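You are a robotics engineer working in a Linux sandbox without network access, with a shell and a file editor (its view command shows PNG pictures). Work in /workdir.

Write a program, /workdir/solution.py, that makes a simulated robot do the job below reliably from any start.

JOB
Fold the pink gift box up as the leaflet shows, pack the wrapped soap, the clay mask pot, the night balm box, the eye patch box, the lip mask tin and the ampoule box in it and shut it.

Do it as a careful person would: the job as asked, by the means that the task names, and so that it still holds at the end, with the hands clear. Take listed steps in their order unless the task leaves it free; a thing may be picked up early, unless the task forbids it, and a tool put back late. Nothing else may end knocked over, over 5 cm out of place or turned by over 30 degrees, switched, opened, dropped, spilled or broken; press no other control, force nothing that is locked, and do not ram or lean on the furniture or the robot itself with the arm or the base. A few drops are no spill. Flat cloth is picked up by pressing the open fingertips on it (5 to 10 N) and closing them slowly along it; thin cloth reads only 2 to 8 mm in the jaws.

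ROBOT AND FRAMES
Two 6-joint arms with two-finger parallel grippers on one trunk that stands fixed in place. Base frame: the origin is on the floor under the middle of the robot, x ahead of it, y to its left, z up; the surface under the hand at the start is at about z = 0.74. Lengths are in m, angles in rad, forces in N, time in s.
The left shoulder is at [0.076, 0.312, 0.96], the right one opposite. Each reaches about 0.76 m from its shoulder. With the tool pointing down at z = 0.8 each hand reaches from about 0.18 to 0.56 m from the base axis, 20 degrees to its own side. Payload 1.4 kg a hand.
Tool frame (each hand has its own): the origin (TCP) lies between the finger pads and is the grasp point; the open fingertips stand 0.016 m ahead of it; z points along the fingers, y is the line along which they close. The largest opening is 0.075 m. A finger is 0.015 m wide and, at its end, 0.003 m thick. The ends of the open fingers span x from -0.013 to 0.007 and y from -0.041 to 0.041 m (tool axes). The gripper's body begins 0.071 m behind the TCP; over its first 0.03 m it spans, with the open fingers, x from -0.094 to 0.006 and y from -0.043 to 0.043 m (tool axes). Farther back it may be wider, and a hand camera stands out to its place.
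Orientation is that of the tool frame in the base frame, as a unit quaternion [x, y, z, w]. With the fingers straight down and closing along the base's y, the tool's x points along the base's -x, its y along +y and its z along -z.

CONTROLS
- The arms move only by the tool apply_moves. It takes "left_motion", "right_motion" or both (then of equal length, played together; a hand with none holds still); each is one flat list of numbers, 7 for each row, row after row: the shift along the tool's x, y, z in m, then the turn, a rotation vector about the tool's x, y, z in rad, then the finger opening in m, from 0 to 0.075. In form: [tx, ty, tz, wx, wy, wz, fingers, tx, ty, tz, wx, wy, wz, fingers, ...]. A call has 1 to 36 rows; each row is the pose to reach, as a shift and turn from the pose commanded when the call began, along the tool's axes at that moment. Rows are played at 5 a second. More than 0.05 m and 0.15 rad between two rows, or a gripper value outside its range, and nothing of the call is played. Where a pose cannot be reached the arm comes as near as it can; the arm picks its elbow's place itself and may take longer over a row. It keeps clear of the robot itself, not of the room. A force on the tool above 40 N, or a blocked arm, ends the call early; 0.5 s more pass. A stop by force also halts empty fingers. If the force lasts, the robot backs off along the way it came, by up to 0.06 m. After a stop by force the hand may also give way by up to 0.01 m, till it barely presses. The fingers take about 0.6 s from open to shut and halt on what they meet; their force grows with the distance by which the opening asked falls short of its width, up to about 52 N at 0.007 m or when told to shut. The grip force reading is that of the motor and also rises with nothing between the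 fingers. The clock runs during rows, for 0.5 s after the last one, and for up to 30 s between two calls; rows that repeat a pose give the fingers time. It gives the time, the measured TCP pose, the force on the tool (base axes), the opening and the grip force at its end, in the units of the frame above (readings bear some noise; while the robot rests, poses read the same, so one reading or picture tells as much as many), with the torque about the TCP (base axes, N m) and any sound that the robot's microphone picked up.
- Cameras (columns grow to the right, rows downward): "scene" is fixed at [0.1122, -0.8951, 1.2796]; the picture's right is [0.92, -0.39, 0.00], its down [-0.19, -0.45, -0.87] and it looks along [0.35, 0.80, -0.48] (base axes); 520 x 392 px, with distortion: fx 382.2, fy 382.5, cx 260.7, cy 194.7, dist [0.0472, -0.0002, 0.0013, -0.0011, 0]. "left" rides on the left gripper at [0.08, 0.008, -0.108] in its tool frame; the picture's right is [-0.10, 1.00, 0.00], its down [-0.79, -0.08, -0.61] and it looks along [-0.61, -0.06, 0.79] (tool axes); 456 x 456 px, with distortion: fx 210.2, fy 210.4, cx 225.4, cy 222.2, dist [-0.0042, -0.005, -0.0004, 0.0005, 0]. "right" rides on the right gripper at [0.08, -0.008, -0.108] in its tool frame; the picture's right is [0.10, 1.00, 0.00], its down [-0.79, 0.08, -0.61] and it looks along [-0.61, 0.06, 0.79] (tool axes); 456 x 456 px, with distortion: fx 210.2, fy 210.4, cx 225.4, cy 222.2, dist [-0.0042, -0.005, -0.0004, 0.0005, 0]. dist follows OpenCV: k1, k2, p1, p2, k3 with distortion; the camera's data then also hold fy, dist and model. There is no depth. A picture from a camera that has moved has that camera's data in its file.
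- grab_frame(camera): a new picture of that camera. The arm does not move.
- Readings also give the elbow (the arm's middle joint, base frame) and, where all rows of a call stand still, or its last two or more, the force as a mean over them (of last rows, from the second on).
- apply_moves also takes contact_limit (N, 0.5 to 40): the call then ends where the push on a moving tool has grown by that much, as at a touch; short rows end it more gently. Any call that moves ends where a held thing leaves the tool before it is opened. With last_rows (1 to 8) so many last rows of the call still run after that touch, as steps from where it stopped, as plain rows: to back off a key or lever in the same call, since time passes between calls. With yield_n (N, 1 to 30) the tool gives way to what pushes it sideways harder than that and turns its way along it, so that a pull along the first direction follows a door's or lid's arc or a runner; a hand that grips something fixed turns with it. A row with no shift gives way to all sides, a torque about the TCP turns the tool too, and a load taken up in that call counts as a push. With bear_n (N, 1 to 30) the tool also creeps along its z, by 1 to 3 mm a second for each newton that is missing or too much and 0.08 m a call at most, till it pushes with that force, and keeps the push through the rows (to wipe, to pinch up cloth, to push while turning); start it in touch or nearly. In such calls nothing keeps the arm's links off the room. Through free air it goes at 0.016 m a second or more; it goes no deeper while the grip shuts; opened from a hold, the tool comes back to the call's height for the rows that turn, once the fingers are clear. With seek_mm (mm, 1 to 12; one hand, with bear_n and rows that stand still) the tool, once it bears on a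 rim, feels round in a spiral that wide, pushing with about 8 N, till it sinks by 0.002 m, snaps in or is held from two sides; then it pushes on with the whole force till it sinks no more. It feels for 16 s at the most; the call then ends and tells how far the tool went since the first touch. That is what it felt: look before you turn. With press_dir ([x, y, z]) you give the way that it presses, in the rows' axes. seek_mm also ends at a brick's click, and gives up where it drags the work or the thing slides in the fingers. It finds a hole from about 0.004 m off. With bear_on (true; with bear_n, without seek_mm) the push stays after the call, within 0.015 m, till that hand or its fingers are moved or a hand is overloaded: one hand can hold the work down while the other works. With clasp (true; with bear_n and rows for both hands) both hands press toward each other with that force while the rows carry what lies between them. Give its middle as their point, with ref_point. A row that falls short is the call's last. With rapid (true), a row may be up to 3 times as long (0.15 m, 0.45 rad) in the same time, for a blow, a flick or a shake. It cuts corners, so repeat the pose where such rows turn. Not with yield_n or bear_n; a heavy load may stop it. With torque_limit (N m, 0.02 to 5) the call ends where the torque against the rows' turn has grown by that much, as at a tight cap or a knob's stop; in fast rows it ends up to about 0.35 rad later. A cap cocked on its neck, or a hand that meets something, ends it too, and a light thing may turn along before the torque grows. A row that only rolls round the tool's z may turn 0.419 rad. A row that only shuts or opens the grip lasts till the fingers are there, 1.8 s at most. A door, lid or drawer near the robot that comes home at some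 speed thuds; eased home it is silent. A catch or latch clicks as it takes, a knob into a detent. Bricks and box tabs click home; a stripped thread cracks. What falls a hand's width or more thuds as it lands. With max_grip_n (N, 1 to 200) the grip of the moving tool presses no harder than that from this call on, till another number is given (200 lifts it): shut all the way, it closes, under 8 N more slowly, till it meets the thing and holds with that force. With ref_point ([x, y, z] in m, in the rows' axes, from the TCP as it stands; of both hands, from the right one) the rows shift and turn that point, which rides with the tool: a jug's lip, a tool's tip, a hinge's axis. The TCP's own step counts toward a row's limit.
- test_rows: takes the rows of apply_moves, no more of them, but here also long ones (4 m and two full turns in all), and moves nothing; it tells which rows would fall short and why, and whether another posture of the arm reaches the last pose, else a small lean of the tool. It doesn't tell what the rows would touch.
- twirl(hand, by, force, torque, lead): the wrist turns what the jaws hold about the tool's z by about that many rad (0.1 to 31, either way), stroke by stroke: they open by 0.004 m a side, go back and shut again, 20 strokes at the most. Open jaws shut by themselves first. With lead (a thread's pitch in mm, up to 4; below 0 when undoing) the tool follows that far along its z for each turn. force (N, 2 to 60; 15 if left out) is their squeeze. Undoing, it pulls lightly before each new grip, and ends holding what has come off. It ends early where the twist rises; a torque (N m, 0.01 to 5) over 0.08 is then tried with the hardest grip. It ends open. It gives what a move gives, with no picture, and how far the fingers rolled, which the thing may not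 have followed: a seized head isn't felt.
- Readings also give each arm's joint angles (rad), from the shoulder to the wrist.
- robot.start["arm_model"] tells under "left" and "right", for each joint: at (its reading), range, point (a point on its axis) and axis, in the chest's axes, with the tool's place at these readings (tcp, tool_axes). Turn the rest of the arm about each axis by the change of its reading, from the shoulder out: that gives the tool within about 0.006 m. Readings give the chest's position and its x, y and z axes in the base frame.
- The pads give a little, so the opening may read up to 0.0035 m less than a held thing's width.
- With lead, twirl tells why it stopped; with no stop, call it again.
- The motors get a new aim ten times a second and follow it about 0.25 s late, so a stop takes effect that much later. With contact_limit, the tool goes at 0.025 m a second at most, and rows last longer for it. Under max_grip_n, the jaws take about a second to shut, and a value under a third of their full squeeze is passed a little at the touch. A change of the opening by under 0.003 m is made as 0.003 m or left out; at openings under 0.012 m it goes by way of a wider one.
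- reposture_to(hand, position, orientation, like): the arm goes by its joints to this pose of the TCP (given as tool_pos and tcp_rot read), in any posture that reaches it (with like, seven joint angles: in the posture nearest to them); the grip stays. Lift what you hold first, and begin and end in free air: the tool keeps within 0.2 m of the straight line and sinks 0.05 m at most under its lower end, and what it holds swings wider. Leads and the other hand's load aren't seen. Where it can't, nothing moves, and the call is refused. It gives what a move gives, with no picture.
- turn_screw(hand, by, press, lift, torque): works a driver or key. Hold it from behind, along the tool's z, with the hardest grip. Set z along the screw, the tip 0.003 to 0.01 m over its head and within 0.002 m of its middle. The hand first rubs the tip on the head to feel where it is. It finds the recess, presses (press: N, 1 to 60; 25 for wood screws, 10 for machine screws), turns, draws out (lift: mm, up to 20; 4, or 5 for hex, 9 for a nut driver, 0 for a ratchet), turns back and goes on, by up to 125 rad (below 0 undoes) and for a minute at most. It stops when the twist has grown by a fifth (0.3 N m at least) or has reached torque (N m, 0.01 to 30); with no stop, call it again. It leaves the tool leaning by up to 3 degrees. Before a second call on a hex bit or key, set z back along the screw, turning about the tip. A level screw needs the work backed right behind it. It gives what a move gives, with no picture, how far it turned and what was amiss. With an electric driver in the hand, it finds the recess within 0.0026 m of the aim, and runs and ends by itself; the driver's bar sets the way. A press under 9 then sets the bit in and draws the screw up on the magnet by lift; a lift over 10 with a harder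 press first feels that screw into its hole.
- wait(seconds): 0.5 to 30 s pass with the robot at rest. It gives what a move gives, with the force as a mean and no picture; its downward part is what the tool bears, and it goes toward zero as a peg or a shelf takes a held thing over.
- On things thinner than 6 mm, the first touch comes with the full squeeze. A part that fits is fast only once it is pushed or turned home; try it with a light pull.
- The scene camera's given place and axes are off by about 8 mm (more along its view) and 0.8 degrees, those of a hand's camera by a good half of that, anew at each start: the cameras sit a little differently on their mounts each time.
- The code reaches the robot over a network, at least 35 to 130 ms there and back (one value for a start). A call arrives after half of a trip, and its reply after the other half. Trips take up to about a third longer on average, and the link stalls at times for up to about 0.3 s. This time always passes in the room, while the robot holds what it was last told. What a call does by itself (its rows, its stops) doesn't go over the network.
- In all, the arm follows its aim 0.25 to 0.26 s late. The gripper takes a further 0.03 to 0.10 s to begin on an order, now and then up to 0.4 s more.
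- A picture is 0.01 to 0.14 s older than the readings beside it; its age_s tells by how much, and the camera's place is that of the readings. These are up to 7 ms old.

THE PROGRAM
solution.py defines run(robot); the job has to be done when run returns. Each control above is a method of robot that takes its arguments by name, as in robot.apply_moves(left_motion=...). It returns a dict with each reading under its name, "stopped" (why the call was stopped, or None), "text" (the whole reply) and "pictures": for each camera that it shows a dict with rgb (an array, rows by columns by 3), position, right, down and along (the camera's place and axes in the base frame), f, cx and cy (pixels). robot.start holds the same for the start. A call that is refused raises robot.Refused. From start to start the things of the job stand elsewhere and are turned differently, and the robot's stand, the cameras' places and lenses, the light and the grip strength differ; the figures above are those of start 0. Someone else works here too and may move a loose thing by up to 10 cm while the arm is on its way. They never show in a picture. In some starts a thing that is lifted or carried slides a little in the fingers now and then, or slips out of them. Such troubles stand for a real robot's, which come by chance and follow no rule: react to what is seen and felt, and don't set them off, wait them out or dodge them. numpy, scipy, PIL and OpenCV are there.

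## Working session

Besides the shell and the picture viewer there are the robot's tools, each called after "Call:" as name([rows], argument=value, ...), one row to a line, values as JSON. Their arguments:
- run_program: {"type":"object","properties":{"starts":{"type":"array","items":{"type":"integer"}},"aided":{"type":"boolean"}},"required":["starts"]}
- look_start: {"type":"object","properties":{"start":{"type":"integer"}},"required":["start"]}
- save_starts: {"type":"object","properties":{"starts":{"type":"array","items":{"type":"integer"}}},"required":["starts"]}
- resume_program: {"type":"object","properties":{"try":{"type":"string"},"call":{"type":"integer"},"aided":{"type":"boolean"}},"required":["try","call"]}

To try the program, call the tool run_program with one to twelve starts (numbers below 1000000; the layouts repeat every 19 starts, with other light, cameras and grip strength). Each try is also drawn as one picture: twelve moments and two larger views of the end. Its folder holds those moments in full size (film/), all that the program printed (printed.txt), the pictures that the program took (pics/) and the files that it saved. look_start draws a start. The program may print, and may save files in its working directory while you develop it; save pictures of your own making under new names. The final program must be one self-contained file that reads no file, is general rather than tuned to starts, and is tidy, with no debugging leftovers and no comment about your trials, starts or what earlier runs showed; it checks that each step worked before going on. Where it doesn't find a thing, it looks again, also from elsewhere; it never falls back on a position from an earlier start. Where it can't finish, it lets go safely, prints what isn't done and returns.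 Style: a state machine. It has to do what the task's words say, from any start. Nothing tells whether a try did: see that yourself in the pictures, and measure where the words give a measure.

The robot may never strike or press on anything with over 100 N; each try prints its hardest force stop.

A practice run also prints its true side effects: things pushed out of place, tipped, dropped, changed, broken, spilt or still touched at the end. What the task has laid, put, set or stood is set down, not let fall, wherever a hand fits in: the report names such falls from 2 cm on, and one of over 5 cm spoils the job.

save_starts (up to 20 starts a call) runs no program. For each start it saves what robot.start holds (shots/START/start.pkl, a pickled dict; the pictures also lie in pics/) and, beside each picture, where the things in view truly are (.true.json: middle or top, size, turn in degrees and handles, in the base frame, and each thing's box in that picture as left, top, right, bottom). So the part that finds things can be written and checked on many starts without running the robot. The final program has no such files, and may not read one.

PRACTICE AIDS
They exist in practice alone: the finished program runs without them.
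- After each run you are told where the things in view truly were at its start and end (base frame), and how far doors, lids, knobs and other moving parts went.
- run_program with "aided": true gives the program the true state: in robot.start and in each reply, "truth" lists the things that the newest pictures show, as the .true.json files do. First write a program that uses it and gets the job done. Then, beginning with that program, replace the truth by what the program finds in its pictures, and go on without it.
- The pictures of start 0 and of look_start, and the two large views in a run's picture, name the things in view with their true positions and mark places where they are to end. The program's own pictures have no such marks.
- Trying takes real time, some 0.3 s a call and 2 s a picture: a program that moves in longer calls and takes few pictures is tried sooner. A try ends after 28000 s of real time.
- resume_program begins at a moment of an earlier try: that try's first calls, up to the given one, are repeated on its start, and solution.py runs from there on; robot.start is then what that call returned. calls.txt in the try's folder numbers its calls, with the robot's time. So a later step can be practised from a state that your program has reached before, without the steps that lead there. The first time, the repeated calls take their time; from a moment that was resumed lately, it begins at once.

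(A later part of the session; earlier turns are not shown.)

```bash
cd /workdir; cat dev/p1_core.py dev/p2_box.py
```

```text
import contextlib
import itertools
import math

import cv2
import numpy as np
from scipy.linalg import block_diag
from scipy.spatial.transform import Rotation

HANDS = ("left", "right")
UP = np.array([0.0, 0.0, 1.0])
OPEN = 0.075
TIP = np.array([0.0, 0.0, 0.016])       # end of the shut fingers, tool frame


# ---------------------------------------------------------------- geometry

def unit(v):
    v = np.asarray(v, float)
    return v / np.linalg.norm(v)


def turn(axis, angle):
    """Rotation matrix about a unit axis."""
    x, y, z = axis
    c, s = math.cos(angle), math.sin(angle)
    k = 1 - c
    return np.array([[c + x * x * k, x * y * k - z * s, x * z * k + y * s],
                     [y * x * k + z * s, c + y * y * k, y * z * k - x * s],
                     [z * x * k - y * s, z * y * k + x * s, c + z * z * k]])


def rot_exp(w):
    angle = math.sqrt(w[0] ** 2 + w[1] ** 2 + w[2] ** 2)
    return np.eye(3) if angle < 1e-12 else turn(np.asarray(w) / angle, angle)


def rot_log(R):
    w = 0.5 * np.array([R[2, 1] - R[1, 2], R[0, 2] - R[2, 0], R[1, 0] - R[0, 1]])
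    s, c = math.sqrt(w @ w), 0.5 * (R[0, 0] + R[1, 1] + R[2, 2] - 1)
    if c < -0.99:
        return Rotation.from_matrix(R).as_rotvec()
    return w if s < 1e-9 else w * (math.atan2(s, c) / s)


def pose(R=None, p=(0.0, 0.0, 0.0)):
    T = np.eye(4)
    if R is not None:
        T[:3, :3] = R
    T[:3, 3] = p
    return T


def inverse(T):
    return pose(T[:3, :3].T, -T[:3, :3].T @ T[:3, 3])


def carry(T, points):
    return np.asarray(points, float) @ T[:3, :3].T + T[:3, 3]


def shifted(T, way):
    return pose(T[:3, :3], T[:3, 3] + way)


def twisted(T, twist, pivot):
    """A pose shifted by twist[:3] and turned by twist[3:] about a pivot."""
    R = rot_exp(twist[3:])
    return pose(R, pivot - R @ pivot + twist[:3]) @ T


def blend(A, B, t):
    R = A[:3, :3] @ rot_exp(t * rot_log(A[:3, :3].T @ B[:3, :3]))
    return pose(R, A[:3, 3] + t * (B[:3, 3] - A[:3, 3]))


def apart(A, B):
    """Distance and angle between two poses."""
    return (float(np.linalg.norm(A[:3, 3] - B[:3, 3])),
            float(np.linalg.norm(rot_log(A[:3, :3].T @ B[:3, :3]))))


def axes(z, x):
    """Tool axes with the fingers along z and the camera side towards x."""
    z = unit(z)
    x = unit(np.asarray(x, float) - z * (z @ x))
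    return np.column_stack([x, np.cross(z, x), z])


def tool_at(point, R, contact=TIP):
    """Tool pose that puts a point of the tool at a place."""
    return pose(R, np.asarray(point, float) - R @ contact)


class Kinematics:
    """Forward and inverse kinematics of one arm, from the robot's own arm model."""
    JOINTS = [0, 1, 3, 4, 5, 6]
    SQUARE = np.radians([0, 0, 90, 90, 90, 0])      # upper arm up, forearm ahead, fingers down

    def __init__(self, start, hand):
        model = start["arm_model"][hand]
        chest = np.array(start["chest position"])
        self.q0 = np.array(model["at"])[self.JOINTS]
        self.range = np.array(model["range"])[self.JOINTS]
        self.point = np.array(model["point"])[self.JOINTS] + chest
        self.axis = np.array([unit(model["axis"][j]) for j in self.JOINTS])
        R = Rotation.from_matrix(np.array(model["tool_axes"]).T).as_matrix()
        self.home = pose(R, np.array(model["tcp"]) + chest)
        tool, axis, point = self.chain(self.SQUARE)
        self.sense = np.sign(axis.sum(1)) * [1, 1, 1, 1, -1, -1]    # the arms mirror each other
        wrist = np.r_[point[5, :2], point[4, 2]]
        self.base, self.wrist = point[0] * [1, 1, 0], carry(inverse(tool), wrist)
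        flat = (np.vstack([point[1:4], wrist]) - self.base) @ [1j, 0, 1]
        self.shoulder, self.links = flat[0], np.diff(flat)     # as z + ix in the arm's plane

    def chain(self, q):
        """Tool pose, and the axis and a point of each joint."""
        R, t = np.eye(3), np.zeros(3)
        axis, point = np.empty((6, 3)), np.empty((6, 3))
        for j in range(6):
            axis[j], point[j] = R @ self.axis[j], R @ self.point[j] + t
            R = R @ turn(self.axis[j], q[j] - self.q0[j])
            t = point[j] - R @ self.point[j]
        return pose(R, t) @ self.home, axis, point

    def forward(self, q):
        return self.chain(q)[0]

    def jacobian(self, q):
        T, axis, point = self.chain(q)
        return np.vstack([np.cross(axis, T[:3, 3] - point).T, axis.T])

    def solve(self, T):
        """Joint angles for a pose or an array of poses; out of reach, the elbow is straight."""
        T = np.asarray(T)
        wrist = T[..., :3, :3] @ self.wrist + T[..., :3, 3] - self.base
        heading = np.arctan2(wrist[..., 1], wrist[..., 0])
        c, s = np.cos(heading)[..., None], np.sin(heading)[..., None]
        flat = T[..., 2, :3] + 1j * (c * T[..., 0, :3] + s * T[..., 1, :3])
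        aside = c * T[..., 1, :3] - s * T[..., 0, :3]
        pitch = np.angle(-flat[..., 2])
        upper, fore, last = self.links
        span = (wrist[..., 2] + 1j * np.hypot(wrist[..., 0], wrist[..., 1])
                - last * np.exp(1j * pitch) - self.shoulder)
        cosine = (abs(span) ** 2 - abs(upper) ** 2 - abs(fore) ** 2) / (2 * abs(upper * fore))
        elbow = np.arccos(np.clip(cosine, -1, 1)) - np.angle(fore / upper)
        shoulder = np.angle(span / (upper + fore * np.exp(1j * elbow)))
        ahead = (flat * np.exp(-1j * pitch)[..., None]).imag
        return self.SQUARE + self.sense * np.stack(
            [heading, shoulder, elbow, pitch - shoulder - elbow, -np.arcsin(aside[..., 2]),
             np.arctan2(ahead[..., 1], -ahead[..., 0])], -1)

    def balls(self, T):
        """Middles of the balls that cover the hand and the forearm, for an array of poses."""
        T = np.asarray(T)
        heading, shoulder, elbow, wrist = np.moveaxis(
            ((self.solve(T) - self.SQUARE) * self.sense)[..., :4], -1, 0)
        upper, fore, last = self.links
        first = self.shoulder + upper * np.exp(1j * shoulder)
        link, down = fore * np.exp(1j * (shoulder + elbow)), np.exp(1j * (shoulder + elbow + wrist))
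        flat = np.stack([0.3 * link, 0.65 * link, link, link + last * down,
                         link + (last - 0.009 + 0.077j) * down], -1) + first[..., None]
        arm = self.base + np.stack([flat.imag * np.cos(heading)[..., None],
                                    flat.imag * np.sin(heading)[..., None], flat.real], -1)
        hand = np.array([[-0.005, 0.03, -0.015, 1], [-0.005, -0.03, -0.015, 1],
                         [-0.044, 0, -0.1, 1], [0.065, 0, -0.1, 1]]) @ T[..., :3, :].swapaxes(-1, -2)
        return np.concatenate([arm, hand], -2)


# ---------------------------------------------------------------- the box

TABLE = 0.74
CARD = 0.0015                           # thickness of the card
MID = 0.00085                           # height of the creases over the table


class Panel:
    """A flat part of the blank. Measures are in mm in the flat blank: u across the
    sides, v towards the front wall, from the middle of the floor."""

    def __init__(self, parent, hinge, out, outline):
        self.parent = parent
        self.hinge = np.array([*hinge, 0.0]) / 1000
        self.out = np.array([*out, 0.0])
        self.axis = np.cross(self.out, UP)
        corners = np.array([[u, v, 0.0] for u, v in outline]) / 1000
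        sides = np.roll(corners, -1, 0) - corners
        if np.cross(sides[0], sides[1])[2] < 0:
            corners = corners[::-1]
            sides = np.roll(corners, -1, 0) - corners
        self.corners = corners
        self.normals = np.array([unit(np.cross(s, UP)) for s in sides])
        self.limits = (self.normals * corners).sum(1)
        self.length = float(((corners - self.hinge) @ self.out).max())
        rim = np.vstack([np.linspace(a, a + side, int(np.linalg.norm(side) / 0.005) + 2)
                         for a, side in zip(corners, sides)])
        self.rim = rim[(rim - self.hinge) @ self.out > 0.003] if parent else rim[:0]


def both_ways(half):
    return half + [(-u, v) for u, v in half[::-1]]


def blank_panels():
    panels = {
        "floor": Panel(None, (0, 0), (1, 0), both_ways([(96, -74.5), (96, 74.5)])),
        "front": Panel("floor", (0, 74.5), (0, 1), both_ways([(95.5, 74.5), (95.5, 126.5)])),
        "top": Panel("front", (0, 126.5), (0, 1), both_ways([(95.5, 126.5), (95.5, 131.3)])),
        "inner": Panel("top", (0, 131.3), (0, 1), both_ways([(93, 131.3), (93, 182.7)])),
        "back": Panel("floor", (0, -74.5), (0, -1), both_ways([(95.5, -126.5), (95.5, -74.5)])),
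        "lid": Panel("back", (0, -126.5), (0, -1), both_ways([(92.5, -268.5), (92.5, -126.5)])),
        "flap": Panel("lid", (0, -268.5), (0, -1), both_ways([(76.5, -313.5), (87.6, -268.5)])),
    }
    for name, s in (("near", -1), ("far", 1)):
        def mirror(outline):
            return [(s * u, v) for u, v in outline]
        panels[name] = Panel("floor", (s * 96, 0), (s, 0), mirror(
            [(96, -72.2), (148, -72.2), (148, 72.2), (96, 72.2)]))
        panels[name + " front ear"] = Panel(name, (s * 122, 72.2), (0, 1), mirror(
            [(97.6, 72.2), (146.8, 72.2), (146.8, 113), (135.7, 131.5), (97.6, 131.5)]))
        panels[name + " back ear"] = Panel(name, (s * 122, -72.2), (0, -1), mirror(
            [(97.6, -72.2), (146.8, -72.2), (146.8, -110.5), (135.7, -128.8), (97.6, -128.8)]))
        panels[name + " wing"] = Panel("lid", (s * 92.5, -197), (s, 0), mirror(
            [(92.5, -129), (136.2, -179), (136.2, -245.5), (92.5, -263.5)]))
    return panels


PANELS = blank_panels()
CREASES = [name for name in PANELS if name != "floor"]


def lineage(name):
    return [name] + lineage(PANELS[name].parent) if name else []


CARRIES = {crease: np.array([crease in lineage(name) for name in PANELS]) for crease in CREASES}


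class Box:
    """Where the box stands and how far each crease is folded (rad)."""

    def __init__(self, x, y, yaw, folds=None):
        self.x, self.y, self.yaw = x, y, yaw
        self.folds = dict.fromkeys(CREASES, 0.0) | (folds or {})

    def moved(self, x, y, yaw):
        return Box(x, y, yaw, self.folds)

    def turned(self, angle, point):
        """Turned about a point of its own."""
        way = turn(UP, self.yaw) @ (point - turn(UP, angle) @ point)
        return self.moved(self.x + way[0], self.y + way[1], self.yaw + angle)

    def folded(self, folds):
        return Box(self.x, self.y, self.yaw, self.folds | folds)

    def frame(self):
        return pose(turn(UP, self.yaw), [self.x, self.y, TABLE])

    def frames(self):
        """For each panel, the motion from the flat blank to where it is now."""
        frames = {"floor": self.frame() @ pose(p=UP * MID)}
        for name in CREASES:
            panel = PANELS[name]
            R = turn(panel.axis, self.folds[name])
            frames[name] = frames[panel.parent] @ pose(R, panel.hinge - R @ panel.hinge)
        return frames

    def corners(self):
        return np.vstack([carry(T, PANELS[name].corners) for name, T in self.frames().items()])

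    def rims(self, *without):
        """Points on the edges of the panels that stand off the table."""
        points = np.vstack([carry(T, PANELS[name].rim) for name, T in self.frames().items()
                            if name not in without])
        return points[points[:, 2] > TABLE + 0.008]


def first_hit(frames, origin, rays):
    """Number of the panel that each ray meets first, or -1."""
    nearest, hit = np.full(len(rays), np.inf), np.full(len(rays), -1)
    for k, (name, T) in enumerate(frames.items()):
        panel = PANELS[name]
        start, ways = carry(inverse(T), origin), rays @ T[:3, :3]
        depth = -start[2] / np.where(np.abs(ways[:, 2]) < 1e-9, 1e-9, ways[:, 2])
        inside = ((start + depth[:, None] * ways) @ panel.normals.T <= panel.limits).all(1)
        inside &= (depth > 0) & (depth < nearest)
        nearest[inside], hit[inside] = depth[inside], k
    return hit
```

```bash
cd /workdir; cat dev/p5_arm.py dev/p5_room.py
```

```text
# ---------------------------------------------------------------- the arms

STIFFNESS = np.array([180.0, 330.0, 160.0, 20.0, 10.0, 10.0])      # of the joints, N m per rad
FLEX = 0.00012                          # m per N that the links give, unseen by the motors
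ELBOW_RANGE = (0.6, 2.78)
SLAB = 0.185                            # low down, the hands keep ahead of the robot's base plate
BULK = np.array([[0.08, 0.0, -0.108], [-0.04, 0.05, -0.085], [-0.04, -0.05, -0.085],
                 [-0.04, 0.0, -0.17]])  # camera, ends of the fingers' rail and wrist
RADII = np.array([0.054, 0.054, 0.056, 0.035, 0.035, 0.022, 0.022, 0.04, 0.044])    # of its balls


def arms_apart(first, second):
    """The least gap between one arm's balls at some poses and the other's at some others.
    Axes before those of the poses are kept."""
    between = np.linalg.norm(first[..., :, None, :, None, :] - second[..., None, :, None, :, :],
                             axis=-1)
    return (between - RADII - RADII[:, None]).min((-4, -3, -2, -1))


def touches(poses, width, points, margin):
    """Whether a hand at any of some poses comes that near to any of some points."""
    poses = np.reshape(poses, (-1, 4, 4))
    x, y, z = np.moveaxis((points - poses[:, None, :3, 3]) @ poses[:, :3, :3], -1, 0)
    back, aside = TIP[2] - z, np.abs(y) - width / 2
    finger = ((back > -margin) & (x < 0.007 + margin) & (x > -0.004 - 0.9 * back - 1.3 * margin)
              & (x > -0.06 - margin) & (aside > -margin)
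              & (aside < np.interp(back, [0, 0.03, 0.066], [0.003, 0.006, 0.021]) + margin))
    body = (back > 0.08 - margin) & (np.abs(x) < 0.095 + margin) & (np.abs(y) < 0.055 + margin)
    return bool((finger | body).any())


class Trouble(Exception):
    """A step can't be done as it was planned."""


class Halt(Trouble):
    """The robot didn't play a move to its end."""


class Slip(Halt):
    """What the fingers held has left them."""


class Arm:
    """Moves one hand along true tool poses."""

    def __init__(self, rig, hand):
        self.rig, self.hand = rig, hand
        self.kin = Kinematics(rig.robot.start, hand)
        self.aim = self.kin.home            # commanded pose, as the motors see it
        self.width = OPEN                   # commanded opening
        self.goal = self.kin.home           # true pose that was last asked for
        self.trim = np.zeros(3)             # makes up for the joints' friction and sag
        self.mounts = []                    # fits of how the camera sits on the hand

    def get(self, name):
        return self.rig.reading[f"{self.hand}_{name}"]

    def joints(self):
        return np.array(self.get("joint angles"))[Kinematics.JOINTS]

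    def read_pose(self):
        return pose(Rotation.from_quat(self.get("tcp_rot")).as_matrix(), self.get("tool_pos"))

    def error(self, q):
        """Twist from the pose that the motors tell to the true one."""
        return self.rig.estimate.arm_error(self.hand, self.kin.jacobian(q))

    def tool(self):
        T = self.read_pose()
        return twisted(T, self.error(self.joints()), T[:3, 3])

    def view(self, picture):
        """A picture of this hand's camera, placed as well as the fingers in it tell."""
        tool, width = self.read_pose(), self.get("gripper_width")
        if len(self.mounts) < 8:
            twist, share = fit_mount(picture, tool, width)
            if share > 0.7:
                self.mounts.append(twist)
        view = View(picture, self.hand)
        seat = inverse(tool) @ view.pose
        if self.mounts:
            seat = twisted(seat, np.median(self.mounts, 0), seat[:3, 3])
        view.pose = view.given = tool @ seat
        view.pivot, view.gain = tool[:3, 3], Estimate.arm_gain(self.kin.jacobian(self.joints()))
        hide_gripper(view, tool, width)
        return view

    def reaches(self, poses, spare=0.0):
        """Whether the arm can take a pose, or each of an array of them, with room to spare."""
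        poses = np.asarray(poses)
        q, (low, high) = self.kin.solve(poses), self.kin.range.T
        bulk = poses[..., :3, :3] @ BULK.T + poses[..., :3, 3:]
        clear = (bulk[..., 0, :] > SLAB + spare) | (bulk[..., 2, :] > TABLE + 0.16)
        return ((np.minimum(q - low, high - q).min(-1) > 0.08 + 5 * spare) & clear.all(-1)
                & (q[..., 2] > ELBOW_RANGE[0] + 16 * spare) & (q[..., 2] < ELBOW_RANGE[1] - 6 * spare)
                & (bulk[..., 2, :].min(-1) > TABLE + 0.035))

    def effort(self, poses):
        """How far the joints have to go to each pose."""
        return np.abs((self.kin.solve(poses) - self.joints()) * [2, 2, 2, 1, 1, 0.5]).sum(-1)

    def pressing(self, T, point, force):
        """The pose to ask for so that the tool stands at T while a force acts on it at a point."""
        q = self.kin.solve(T)
        give = self.kin.jacobian(q).T @ np.r_[force, np.cross(point - T[:3, 3], force)] / STIFFNESS
        return self.kin.forward(q - give) @ inverse(self.kin.forward(q)) @ T

    def touch(self, T, force=7.0):
        """Come down to about a pose, till the fingers stand on what is there."""
        self.move(shifted(T, 0.011 * UP), hold=1)
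        self.settle()
        free = self.get("force")[2]
        for depth in np.arange(-0.001, 0.012, 0.002):
            self.move(shifted(T, -depth * UP), step=0.006)
            if self.get("force")[2] - free > force:
                break

    def bear(self, T, point, force):
        """Come down to about a pose, and press with that force on a point under the fingers."""
        self.touch(T, 5.0)
        sunk = (self.tool()[2, 3] - T[2, 3]) * UP
        self.move(self.pressing(shifted(T, sunk), point + sunk, force * UP), step=0.005, hold=1)
        for _ in range(3):
            if self.keep(None, force):
                break
            self.move(hold=1)

    def keep(self, T, force):
        """While pressing down, trim the aim towards that force and towards the place of a pose.
        It tells whether the force was right already."""
        softness = (self.kin.jacobian(self.joints())[2] ** 2 / STIFFNESS).sum() + FLEX
        missing = force + 2 - self.get("force")[2]          # the joints' friction reads as 2 N
        self.trim = self.trim - UP * np.clip(0.4 * missing * softness, -0.003, 0.003)
        if T is not None:
            miss = (T[:3, 3] - self.tool()[:3, 3]) * [1, 1, 0]
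            self.trim = self.trim + np.clip(0.7 * miss, -0.008, 0.008)
        return abs(missing) < 4.5

    def move(self, *path, width=None, step=0.04, turn_step=0.13, hold=0, **options):
        """Go through poses, each given alone or with a finger opening."""
        self.width = self.width if width is None else width
        rows = []
        before, opening = self.aim, self.width
        for item in path or [self.goal]:
            self.goal, self.width = item if isinstance(item, tuple) else (item, self.width)
            error = self.error(self.kin.solve(self.goal))
            after = twisted(self.goal, np.r_[self.trim, 0, 0, 0] - error, self.goal[:3, 3])
            count = max(1, math.ceil(max(np.array(apart(before, after)) / [step, turn_step])))
            rows += [(blend(before, after, t), opening + t * (self.width - opening))
                     for t in np.arange(1, count + 1) / count]
            before, opening = after, self.width
        rows += rows[-1:] * hold
        for first in range(0, len(rows), 36):
            self.play(rows[first:first + 36], options)

    def play(self, rows, options):
        back, flat = inverse(self.aim), []
        for T, width in rows:
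            D = back @ T
            flat += [*D[:3, 3], *rot_log(D[:3, :3]), min(max(width, 0.0), OPEN)]
        self.rig.call("apply_moves", **{self.hand + "_motion": [float(x) for x in flat]}, **options)
        self.aim = rows[-1][0]
        stopped = self.rig.reading["stopped"]
        if stopped or "out of reach" in self.rig.reading["text"]:
            for arm in self.rig.arms.values() if stopped else [self]:
                arm.resume()
            kind = Slip if "left the tool" in (stopped or "") else Halt
            raise kind(f"the {self.hand} hand was stopped: {stopped or 'out of reach'}")

    def resume(self):
        """After a stop the command is where the hand has got to."""
        self.aim, self.goal, self.trim = self.read_pose(), self.tool(), np.zeros(3)

    def settle(self, within=0.0015):
        """In free air, take out what the tool is off its goal."""
        for _ in range(2):
            miss = self.goal[:3, 3] - self.tool()[:3, 3]
            if np.linalg.norm(miss) > 0.02:
                goal = self.goal
                self.resume()
                self.move(goal, hold=1)
            elif np.linalg.norm(miss) > within:
                self.trim = self.trim + 0.8 * miss
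                self.move(hold=1)

    def route(self, T):
        """The way to a pose by the joints, no lower than its lower end where that can be."""
        start, end = self.kin.solve([self.goal, T])
        lowest, path = min(self.goal[2, 3], T[2, 3]), []
        for t in np.linspace(0, 1, int(np.abs(end - start).max() / 0.11) + 2)[1:]:
            between = self.kin.forward(start + t * (end - start))
            raised = shifted(between, UP * max(0.0, lowest - between[2, 3]))
            path.append(raised if self.reaches(raised) else between)
        return path

    def travel(self, T, width=None):
        self.trim = np.zeros(3)
        self.move(*self.route(T), width=width, step=0.048, turn_step=0.145, hold=1)

    @property
    def berth(self):
        """Where the hand waits, over its own base."""
        side = np.sign(self.kin.base[1])
        return tool_at([0.26, 0.38 * side, TABLE + 0.2], axes(-UP, [-1.0, 0.0, 0.0]))

    def lift_off(self):
        """Stop pressing down, without dragging what is under the fingers."""
        here = self.tool()
        self.trim = np.zeros(3)
        self.move(shifted(here, 0.003 * UP), shifted(here, 0.015 * UP), step=0.008)

    def rise(self, height, **options):
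        """Go straight up, or up and in where the arm is too short, till the tip is that high."""
        way = max(TABLE + height - carry(self.goal, TIP)[2], 0.0) * UP
        inward = unit((self.kin.base - self.goal[:3, 3]) * [1, 1, 0])
        poses = [shifted(self.goal, way + k * inward) for k in np.arange(0, 0.1, 0.01)]
        if way.any():
            self.move(poses[int(np.argmax(self.reaches(poses)))], **options)

    @property
    def other(self):
        return self.rig.right if self is self.rig.left else self.rig.left

    def gap(self, poses):
        """How near the arm comes to the other one at some poses."""
        return arms_apart(self.kin.balls(poses), self.other.kin.balls([self.other.goal]))

    def back_out(self):
        """From wherever the hand is, open it a little and draw it back and up."""
        self.resume()
        self.move(width=min(self.get("gripper_width") + 0.02, OPEN), hold=2, max_grip_n=200)
        inward = unit((self.kin.base - self.goal[:3, 3]) * [1, 1, 0])
        for way in (0.03 * UP - 0.02 * self.goal[:3, 2], 0.05 * UP):
            poses = [shifted(self.goal, way + k * inward) for k in (0.0, 0.015, 0.04, -0.03)]
            fit = [self.reaches(T) and self.gap([T]) > min(self.gap([self.goal]), 0.01)
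                   for T in poses]
            if any(fit) and carry(self.goal, TIP)[2] < TABLE + 0.12:
                self.move(poses[int(np.argmax(fit))])


# ---------------------------------------------------------------- the table

CELL = 0.005
GRID = np.stack(np.meshgrid(np.arange(0.0, 1.0, CELL), np.arange(-1.0, 0.7, CELL), [TABLE],
                            indexing="ij"), -1)[:, :, 0]


def distances(mask):
    """For each cell of the table's map, how far it is from the nearest cell outside a mask."""
    return cv2.distanceTransform(mask.astype(np.uint8), cv2.DIST_L2, 5) * CELL


class Room:
    """A map of where the table bears the box, and of what is in its way."""

    def __init__(self, table, things):
        self.inside, self.clear = distances(table), distances(~things)

    @staticmethod
    def least(field, T, points):
        """The least value of a map under some points, for each of some motions."""
        where = T[:, :2, :3] @ np.asarray(points).T + T[:, :2, 3:] - GRID[0, 0, :2, None]
        i, j = np.clip((where / CELL).round().astype(int), 0,
                       np.array(field.shape)[:, None] - 1).swapaxes(0, 1)
        return field[i, j].min(1)

    def bears(self, T, points, spare):
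        return self.least(self.inside, T, points) > spare if len(points) else True

    def passable(self, model, now, shifts):
        """Which shifts of x, y and yaw keep the box on the table and clear of other things."""
        corners = model.corners()
        outline = np.vstack([corners, (corners + np.roll(corners, 1, 0)) / 2])
        good = np.ones(len(shifts), bool)
        for field, points, least in ((self.inside, [[0, 0, 0], [0, -0.12, 0]], 0.05),
                                     (self.clear, outline, 0.02)):
            least = min(least, self.least(field, places(*now)[None], points)[0])
            for t in (1.0, 0.66, 0.33):
                good[good] = self.least(field, places(*(now + t * shifts[good]).T), points) >= least
        return good
```

```bash
cd /workdir; cat dev/p6_rig.py dev/x_dev.py
```

```text
# ---------------------------------------------------------------- looking and making room

SPOTS = (("lid", -0.2), ("floor", -0.04), ("floor", 0.04), ("front", 0.1), ("inner", 0.165))
TIPS = ((0, 0), (18, 0), (36, 0), (-25, 0), (0, 36), (0, -36), (28, 28), (28, -28))
GAZE = np.array([0.024, 0.0, 0.156])    # middle of what a hand's camera sees best, tool frame


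def heading(degrees):
    return np.array([math.cos(math.radians(degrees)), math.sin(math.radians(degrees)), 0.0])


def upright(degrees, tip_forward=0.0, tip_aside=0.0):
    """Fingers down with the camera side towards a heading, or tipped away from the camera,
    or to its side."""
    return axes(-UP, heading(degrees)) @ rot_exp(np.radians([tip_aside, -tip_forward, 0.0]))


def places(x, y, yaw):
    """Motions on the table, as an array of poses."""
    x, y, yaw = np.broadcast_arrays(x, y, yaw)
    T = np.tile(np.eye(4), x.shape + (1, 1))
    T[..., 0, 0], T[..., 0, 1], T[..., 0, 3] = np.cos(yaw), -np.sin(yaw), x
    T[..., 1, 0], T[..., 1, 1], T[..., 1, 3] = np.sin(yaw), np.cos(yaw), y
    return T


class Way:
    """A way of doing a step: the arm, its farthest poses for the box at the origin, what speaks
    against it, how far the elbow has to be bent at first, and whatever else the step needs."""

    def __init__(self, arm, poses, cost=0.0, elbow=0.0, **details):
        self.arm, self.poses, self.cost, self.elbow = arm, np.array(poses), cost, elbow
        self.__dict__.update(details)

    def reached(self, T, spare):
        """For each of some places of the box, whether the arm reaches all of the poses."""
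        good = self.arm.kin.solve(T @ self.poses[0])[:, 2] > self.elbow + 8 * spare
        for target in self.poses:
            good[good] = self.arm.reaches(T[good] @ target, spare)
        return good

    def price(self, T):
        return self.cost + 0.3 * self.arm.effort(T @ self.poses[0])


class Rig:
    """The robot with its newest reading, and what it knows of the box and the table."""

    def __init__(self, robot):
        self.robot, self.reading = robot, dict(robot.start)
        self.estimate, self.room = Estimate(), None
        self.arms = {hand: Arm(self, hand) for hand in HANDS}
        self.left, self.right = self.arms.values()

    def call(self, name, **arguments):
        reply = getattr(self.robot, name)(**arguments)
        self.reading = self.reading | reply
        return reply

    def picture(self, camera):
        return self.call("grab_frame", camera=camera)["pictures"][camera]

    @property
    def box(self):
        return self.estimate.box

    @property
    def place(self):
        """Motion from the box at the origin to where it stands."""
        return places(*self.estimate.mean[:3])

    @property
    def model(self):
        """The box as it is folded now, at the origin."""
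        return self.box.moved(0, 0, 0)

    def view(self, camera):
        picture = self.picture(camera)
        return View(picture) if camera == "scene" else self.arms[camera].view(picture)

    def face(self, arm, point, avoid=None):
        """Bring a hand's camera over a point, or as near to that as it gets."""
        inward = unit((arm.kin.base - point) * [1, 1, 0])
        ways = [(degrees, tip, back) for degrees in range(0, 360, 15) for tip in (0, 15, 30)
                for back in (0, 0.05, 0.1, 0.15, -0.05)]
        poses = np.array([tool_at(point + back * inward, upright(degrees, tip), GAZE)
                          for degrees, tip, back in ways])
        cost = arm.effort(poses) + [0.02 * tip + 20 * abs(back) for _, tip, back in ways]
        if avoid is not None:
            cost += 5 * np.maximum(poses[:, :3, 0] @ avoid[:3, 0], 0)
        self.reach(arm, poses[np.argmin(cost + 100 * ~arm.reaches(poses))])

    def look(self, arm, at=(0.0, 0.0), groups=()):
        """Look at the box from over a point of it, and from elsewhere if that doesn't do."""
        self.estimate.loosen(0.01, *CREASES)
        for attempt in range(3):
            self.face(arm, carry(self.box.frame(), [*at, 0.0]), arm.goal if attempt else None)
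            views = [self.view(arm.hand), self.view("scene")]
            if attempt == 2:
                self.estimate.find(views[1])
            if self.estimate.update(views, groups):
                return
            self.estimate.disturb(0.02)
        raise Trouble("the box isn't seen as expected")

    def holds(self, spots=SPOTS, width=0.0, later=()):
        """The ways to press on the box with the fingertips, where it lies on the table, clear of
        its panels as they are now and as they will be folded later."""
        model, found = self.model, []
        rims, frames = np.vstack([model.folded(f).rims() for f in ({}, *later)]), model.frames()
        for (name, v), u in itertools.product(spots, (0.0, -0.06 + width / 3, 0.06 - width / 3)):
            if carry(frames[name], [u, v, 0.0])[2] > TABLE + 0.006:
                continue
            point = np.array([u, v, TABLE + CARD])
            for degrees, tip in itertools.product(range(0, 360, 20), TIPS):
                if width and tip[1]:
                    continue
                T = tool_at(point, upright(degrees, *tip))
                if not touches([shifted(T, k * UP) for k in (0, 0.02, 0.04)], width, rims, 0.009):
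                    found += [Way(arm, [T, shifted(T, 0.08 * UP)], 0.03 * math.hypot(*tip) + 10 * abs(u),
                                  point=point, width=width) for arm in self.arms.values()]
        return found

    def pair(self, ways, holds, T, spare):
        """The best way of doing a step and of holding the box meanwhile, for a place of it."""
        best, found = np.inf, None
        for way in ways:
            rest = [hold for hold in holds if hold.arm is not way.arm]
            if rest:
                gaps = arms_apart(way.arm.kin.balls(T @ way.poses), rest[0].arm.kin.balls(
                    T @ np.array([hold.poses for hold in rest])))
                cost = np.where(gaps > 0.012 + spare, 200 * np.maximum(0.05 - gaps, 0)
                                + [hold.cost for hold in rest], np.inf) + way.price(T)
                if cost.min() < best:
                    best, found = cost.min(), (way, rest[int(np.argmin(cost))])
        return found

    def choose(self, ways, holds, footing, T, spare):
        """The first of some places of the box at which a step can be done, and how."""
        first = np.array([way.reached(T, spare) for way in ways]) & self.room.bears(T, footing, spare)
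        for k in np.flatnonzero(first.any(0))[:40]:
            able = list(itertools.compress(ways, first[:, k]))
            if holds is None:
                return k, (min(able, key=lambda way: way.price(T[k])), None)
            near = np.zeros(len(holds), bool)
            for arm in {way.arm.other for way in able}:
                own = np.array([hold.arm is arm for hold in holds])
                near[own] = arm.reaches(T[k] @ np.array([hold.poses for hold in holds])[own],
                                        spare).all(1)
            found = self.pair(able, list(itertools.compress(holds, near)), T[k], spare)
            if found:
                return k, found
        return None, None

    def station(self, ways, holds=None, footing=()):
        """See to it that the box stands where one of some ways of doing a step is in reach,
        together with one of some ways of holding it, and with the points of footing over the
        table. It gives the best way and hold, or None for both if there is no such place."""
        shifts = np.array(np.meshgrid(np.arange(-0.21, 0.22, 0.015), np.arange(-0.3, 0.31, 0.03),
                                      np.radians(np.arange(-64, 65, 8)))).reshape(3, -1).T
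        shifts = shifts[np.argsort(np.linalg.norm(shifts * [1, 1, 0.2], axis=1))]
        for _ in range(4 if ways else 0):
            for spare in (0.008, 0.0):
                found = self.choose(ways, holds, footing, self.place[None], spare)[1]
                if found:
                    return found
            now = self.estimate.mean[:3]
            goals = now + shifts[self.room.passable(self.model, now, shifts)]
            batches = itertools.product((0.018, 0.01), np.array_split(goals, len(goals) // 100 + 1))
            for spare, batch in batches:
                k, found = self.choose(ways, holds, footing, places(*batch.T), spare)
                if found:
                    self.slide(batch[k])
                    break
            else:
                break
        return None, None

    def clear_for(self, arm, poses):
        """Take the other hand out of the way of one that is to go to some poses."""
        if arm.gap(arm.route(poses[0]) + list(poses)) < 0.03:
            arm.other.rise(0.1)
            if arm.other.gap(arm.other.route(arm.other.berth)) < 0:
                arm.travel(arm.berth)
            arm.other.travel(arm.other.berth)

    def reach(self, arm, T, width=OPEN):
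        """Bring a hand to a pose over the box."""
        arm.rise(0.1)
        self.clear_for(arm, [T])
        arm.travel(T, width)

    def join(self, arm, T, width):
        """Bring a hand to a pose over the box while the other one holds the box."""
        arm.rise(0.1)
        if arm.gap(arm.route(T)) < 0.01:
            arm.travel(arm.berth, width)
        arm.travel(T, width)

    def pin(self, hold, force=12.0):
        """Press the box on the table."""
        arm, (T, over) = hold.arm, self.place @ hold.poses
        self.reach(arm, over, hold.width)
        arm.bear(T, carry(self.place, hold.point), force)

    def unpin(self, hold):
        hold.arm.lift_off()
        hold.arm.move(shifted(hold.arm.goal, 0.065 * UP))

    def let_go(self):
        """After a mishap, bring both hands back to where they wait."""
        for _ in range(3):
            try:
                for arm in self.arms.values():
                    arm.back_out()
                for arm in sorted(self.arms.values(), key=lambda arm: -arm.gap(arm.route(arm.berth))):
                    arm.travel(arm.berth, OPEN)
                return
            except Halt:
                continue

    def slide(self, goal):
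        """Move the box with two fingertips pressed on its floor."""
        now = self.estimate.mean[:3].copy()
        count = int(np.linalg.norm((goal - now) * [1, 1, 0.2]) / 0.012) + 2
        path = places(*np.linspace(now, goal, count).T)
        holds = [hold for hold in self.holds([("floor", 0.0)], OPEN)
                 if hold.reached(path, 0.0).all()]
        if not holds:
            raise Trouble("the box's floor is out of reach")
        hold = min(holds, key=lambda hold: hold.price(path[0]) + 3 * (hold.arm is self.left))
        arm, point, T = hold.arm, hold.point, hold.poses[0]
        self.clear_for(arm, path[[0, count // 2, -1]] @ hold.poses[1])
        self.pin(hold, 10.0)
        drag = -5 * (goal - now) * [1, 1, 0] / max(np.linalg.norm((goal - now)[:2]), 0.01)
        for part in np.array_split(path, count // 8 + 1):
            arm.move(*[arm.pressing(P @ T, carry(P, point), 10 * UP + drag) for P in part])
            arm.keep(part[-1] @ T, 10)
        for _ in range(3):
            if apart(path[-1] @ T, arm.tool())[0] > 0.006:
                arm.move(hold=1)
                arm.keep(path[-1] @ T, 10)
        arm.lift_off()
        self.estimate.mean[:3] = goal
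        self.estimate.disturb(0.01)
        self.look(arm)


# ---- development harness
import pickle, os, copy, time
np.set_printoptions(linewidth=220,suppress=True,precision=3)
INRUN='runs' in os.getcwd()
LOG=open('log.txt','w') if INRUN else None
ST=int(os.getcwd().split('start')[-1].split('_')[0]) if INRUN else 0
NAMES={'right side':'near','left side':'far','front wall':'front','wall top':'top','inner wall':'inner','back wall':'back','lid':'lid','lid flap':'flap','right lid wing':'near wing','left lid wing':'far wing','right front ear':'near front ear','left front ear':'far front ear','right back ear':'near back ear','left back ear':'far back ear'}
class D:
    n=0; log={}; T={}; fresh=[]; tag=''
def say(*a): print(f'#{D.n}',*a,file=LOG,flush=True)
_call=Rig.call
def _note(rig,r):
    if r.get('truth'): D.fresh=[t['name'].replace('pink gift box ','') for t in r['truth']]
    for t in r.get('truth') or []: D.T[t['name'].replace('pink gift box ','')]=t
    D.log[D.n]=dict(last={k:v for k,v in rig.reading.items() if k not in('pictures','truth','arm_model')},T=dict(D.T),fresh=list(D.fresh),pics=dict(r.get('pictures') or {}),tag=D.tag,aim={h:a.aim for h,a in rig.arms.items()},mem={'tag':D.tag})
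def _logged(rig,name,**kw):
    r=_call(rig,name,**kw); D.n+=1; _note(rig,r)
    if name!='grab_frame':
        import inspect
        who=[f.function for f in inspect.stack(0)[1:7] if f.function not in('play','move','call','main','run','<module>')][:2]
        for h in HANDS:
            if h+'_motion' in kw: st(rig.arms[h],'  '+'<'.join(who))
    if name=='apply_moves' and 'out of reach' in r['text']: say('SHORT',[x for x in r['text'].split('\n') if 'out of reach' in x][0][55:])
    if r.get('stopped'): say('STOP',r['stopped'][:110])
    for k,v in r.items():
        if v and ('sound' in k or 'hear' in k): say('SOUND',v)
    return r
Rig.call=_logged
def truebox():
    b=D.T['pink gift box']; return Box(b['centre'][0],b['centre'][1],np.radians((b['yaw']+360)%360-180),{v:np.radians(D.T[k]['now']) for k,v in NAMES.items() if k in D.T})
def short(n): return ''.join(w[0] if i or ' ' in n else w for i,w in enumerate(n.split()))
def truth():
    if 'pink gift box' not in D.T: return ''
    b=D.T['pink gift box']
    return f"[{b['centre'][0]*1000:.0f} {b['centre'][1]*1000:.0f} {(b['centre'][2]-0.741)*1000:.0f} y{(b['yaw']+360)%360-180:.0f} t{b['tilt']}] "+' '.join(f"{short(v)}={D.T[k]['now']:.0f}" for k,v in NAMES.items() if k in D.fresh and abs(D.T[k]['now'])>0.7)
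def st(arm,tag=''):
    T=arm.tool(); say(tag,arm.hand[0],'tip',((carry(T,TIP)-[0,0,TABLE])*1000).round().astype(int),'err',((carry(T,TIP)-carry(arm.goal,TIP))*1000).round().astype(int),f"w {arm.get('gripper_width')*1000:.1f} g {arm.get('grip_force'):.0f} F",np.round(arm.get('force')).astype(int),truth())
def snap(rig,extra=None):
    """remember the program's state at this call, for resuming"""
    robot=rig.robot; rig.robot=None; D.log[D.n]['state']=pickle.dumps((rig,extra)); rig.robot=robot; say('SNAP')
def run(robot):
    extra=None
    if globals().get('RESUME'):
        L=pickle.load(open(f'/workdir/runs/{RESUME[0]}/log.pkl','rb')); D.n=RESUME[1]; e=L[D.n]; D.T=dict(e['T']); D.fresh=e['fresh']
        D.log={0:L[0],D.n:e}; rig,extra=Unpick(L[RESUME[-1]]['state']); rig.robot=robot
        if len(RESUME)>2:
            rig.reading=dict(e['last']); b=truebox(); c=carry(b.frame(),[0,-0.002,0]); E=rig.estimate; E.place(Box(c[0],c[1],b.yaw),0.003)
            for k,v in NAMES.items():
                if k in D.T: E.assume(v,np.radians(D.T[k]['now']),0.03)
            for h,a in rig.arms.items():
                a.resume(); a.aim=e['aim'][h]; a.width=a.get('gripper_width')
    else:
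        rig=Rig(robot); _note(rig,robot.start); D.log[0]['start']={k:v for k,v in robot.start.items() if k!='pictures'}
    try: main(rig) if extra is None else main(rig,extra)
    except Trouble as e: say('TROUBLE',e)
    finally: pickle.dump(D.log,open('log.pkl','wb'))
import io
class _P(pickle.Pickler):
    def persistent_id(s,o): return o.__name__ if isinstance(o,type) and globals().get(o.__name__) is o and o.__module__==__name__ else None
class _U(pickle.Unpickler):
    def persistent_load(s,i): return globals()[i]
def Pick(o):
    f=io.BytesIO(); _P(f).dump(o); return f.getvalue()
def Unpick(b): return _U(io.BytesIO(b)).load()
def snap(rig,extra=None):
    robot=rig.robot; rig.robot=None; D.log[D.n]['state']=Pick((rig,extra)); rig.robot=robot; say('SNAP')
def lean(heading,tilt,roll=0):
    h=np.radians(heading); t=np.radians(tilt); d=np.array([np.cos(h),np.sin(h),0])
    return axes(d*np.sin(t)-UP*np.cos(t),-d*np.cos(t)-UP*np.sin(t))@turn(UP,np.radians(roll))

XE=[.235,.28,.25,.2,.238,.229,.198,.226,.34,.24,.308,.244,.247,.25,.238,.34,.244,.247,.177]
XL=[.623,.668,.65,.6,.65,.62,.59,.62,.76,.638,.73,.614,.67,.7,.63,.705,.656,.63,.583]
ITEMS=['wrapped soap','clay mask pot','night balm box','eye patch box','lip mask tin','ampoule box']
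def stub_room(rig):
    import json,glob
    T={}
    for f in glob.glob(f'/workdir/shots/{ST%19}/pics/*.true.json'):
        d=json.load(open(f)); d=d if isinstance(d,list) else d.get('things',d)
        for t in d: T[t['name']]=t
    x,y=GRID[...,0],GRID[...,1]; b=rig.box
    table=(x>XE[ST%19])&(y>b.y-0.45); things=(x>XL[ST%19])|(x<0.17)
    for n in ITEMS:
        if n in T: things|=np.hypot(x-T[n]['centre'][0],y-T[n]['centre'][1])<0.065
    rig.room=Room(table,things)
def begin(rig):
    v=View(rig.robot.start['pictures']['scene']); rig.estimate.find(v); rig.estimate.update([v]); stub_room(rig); rig.look(rig.right)
_update=Estimate.update
def _logged_update(E,views,groups=()):
    before=Pick((E,[(v.camera,v.given,v.pivot,v.gain,v.free>0) for v in views],list(groups))); t=time.time()
    mean0,cov0=E.mean.copy(),E.cov.copy()
    ok=_update(E,views,groups); D.log[D.n].setdefault('updates',[]).append(before); o=''
    if 'pink gift box' in D.T:
        b=truebox(); c=carry(E.box.frame(),[0,0.002,0]); o=f"err {np.array([(c[0]-b.x)*1000,(c[1]-b.y)*1000,np.degrees(E.mean[2]-b.yaw)]).round(1)} "
        o+=' '.join(f"{short(v)} {E.angle(v):.0f}/{D.T[k]['now']:.0f}{'' if k in D.fresh else '?'}" if k in D.T else f"{short(v)} {E.angle(v):.0f}/-" for k,v in NAMES.items() if abs(E.angle(v))>2.5 or abs(D.T.get(k,{}).get('now',0))>2.5)
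    bad=False
    if 'pink gift box' in D.T and D.n>0:
        wrong=[v for k,v in NAMES.items() if k in D.fresh and v not in('top','inner') and abs(E.angle(v)-D.T[k]['now'])>10]
        bad=not ok or wrong or np.hypot(c[0]-b.x,c[1]-b.y)>0.013 or ('inner wall' in D.fresh and abs(E.angle('top')+E.angle('inner')-np.degrees(b.folds['top']+b.folds['inner']))>14)
    say('LOOK','BAD' if bad else 'good',ok,f'{E.agreement:.2f} at {E.mean[0]:.3f} {E.mean[1]:.3f} {np.degrees(E.mean[2]):.0f}',o,f'{time.time()-t:.1f}s')
    if bad and CHEAT:
        E.mean,E.cov=mean0,cov0
        c=carry(b.frame(),[0,-0.002,0]); E.place(Box(c[0],c[1],b.yaw),0.003)
        for k,v in NAMES.items():
            if k in D.fresh: E.assume(v,np.radians(D.T[k]['now']),0.03)
        return True
    return ok
CHEAT=True
Estimate.update=_logged_update
def tv(*names):
    inv={v:k for k,v in NAMES.items()}
    return ' '.join(f"{short(n)}={D.T[inv[n]]['now']:.1f}{'' if inv[n] in D.fresh else '?'}" for n in names if inv[n] in D.T)
def local(arm):
    return (carry(inverse(truebox().frame()),carry(arm.tool(),TIP))*1000+[0,2,0]).round().astype(int)
```

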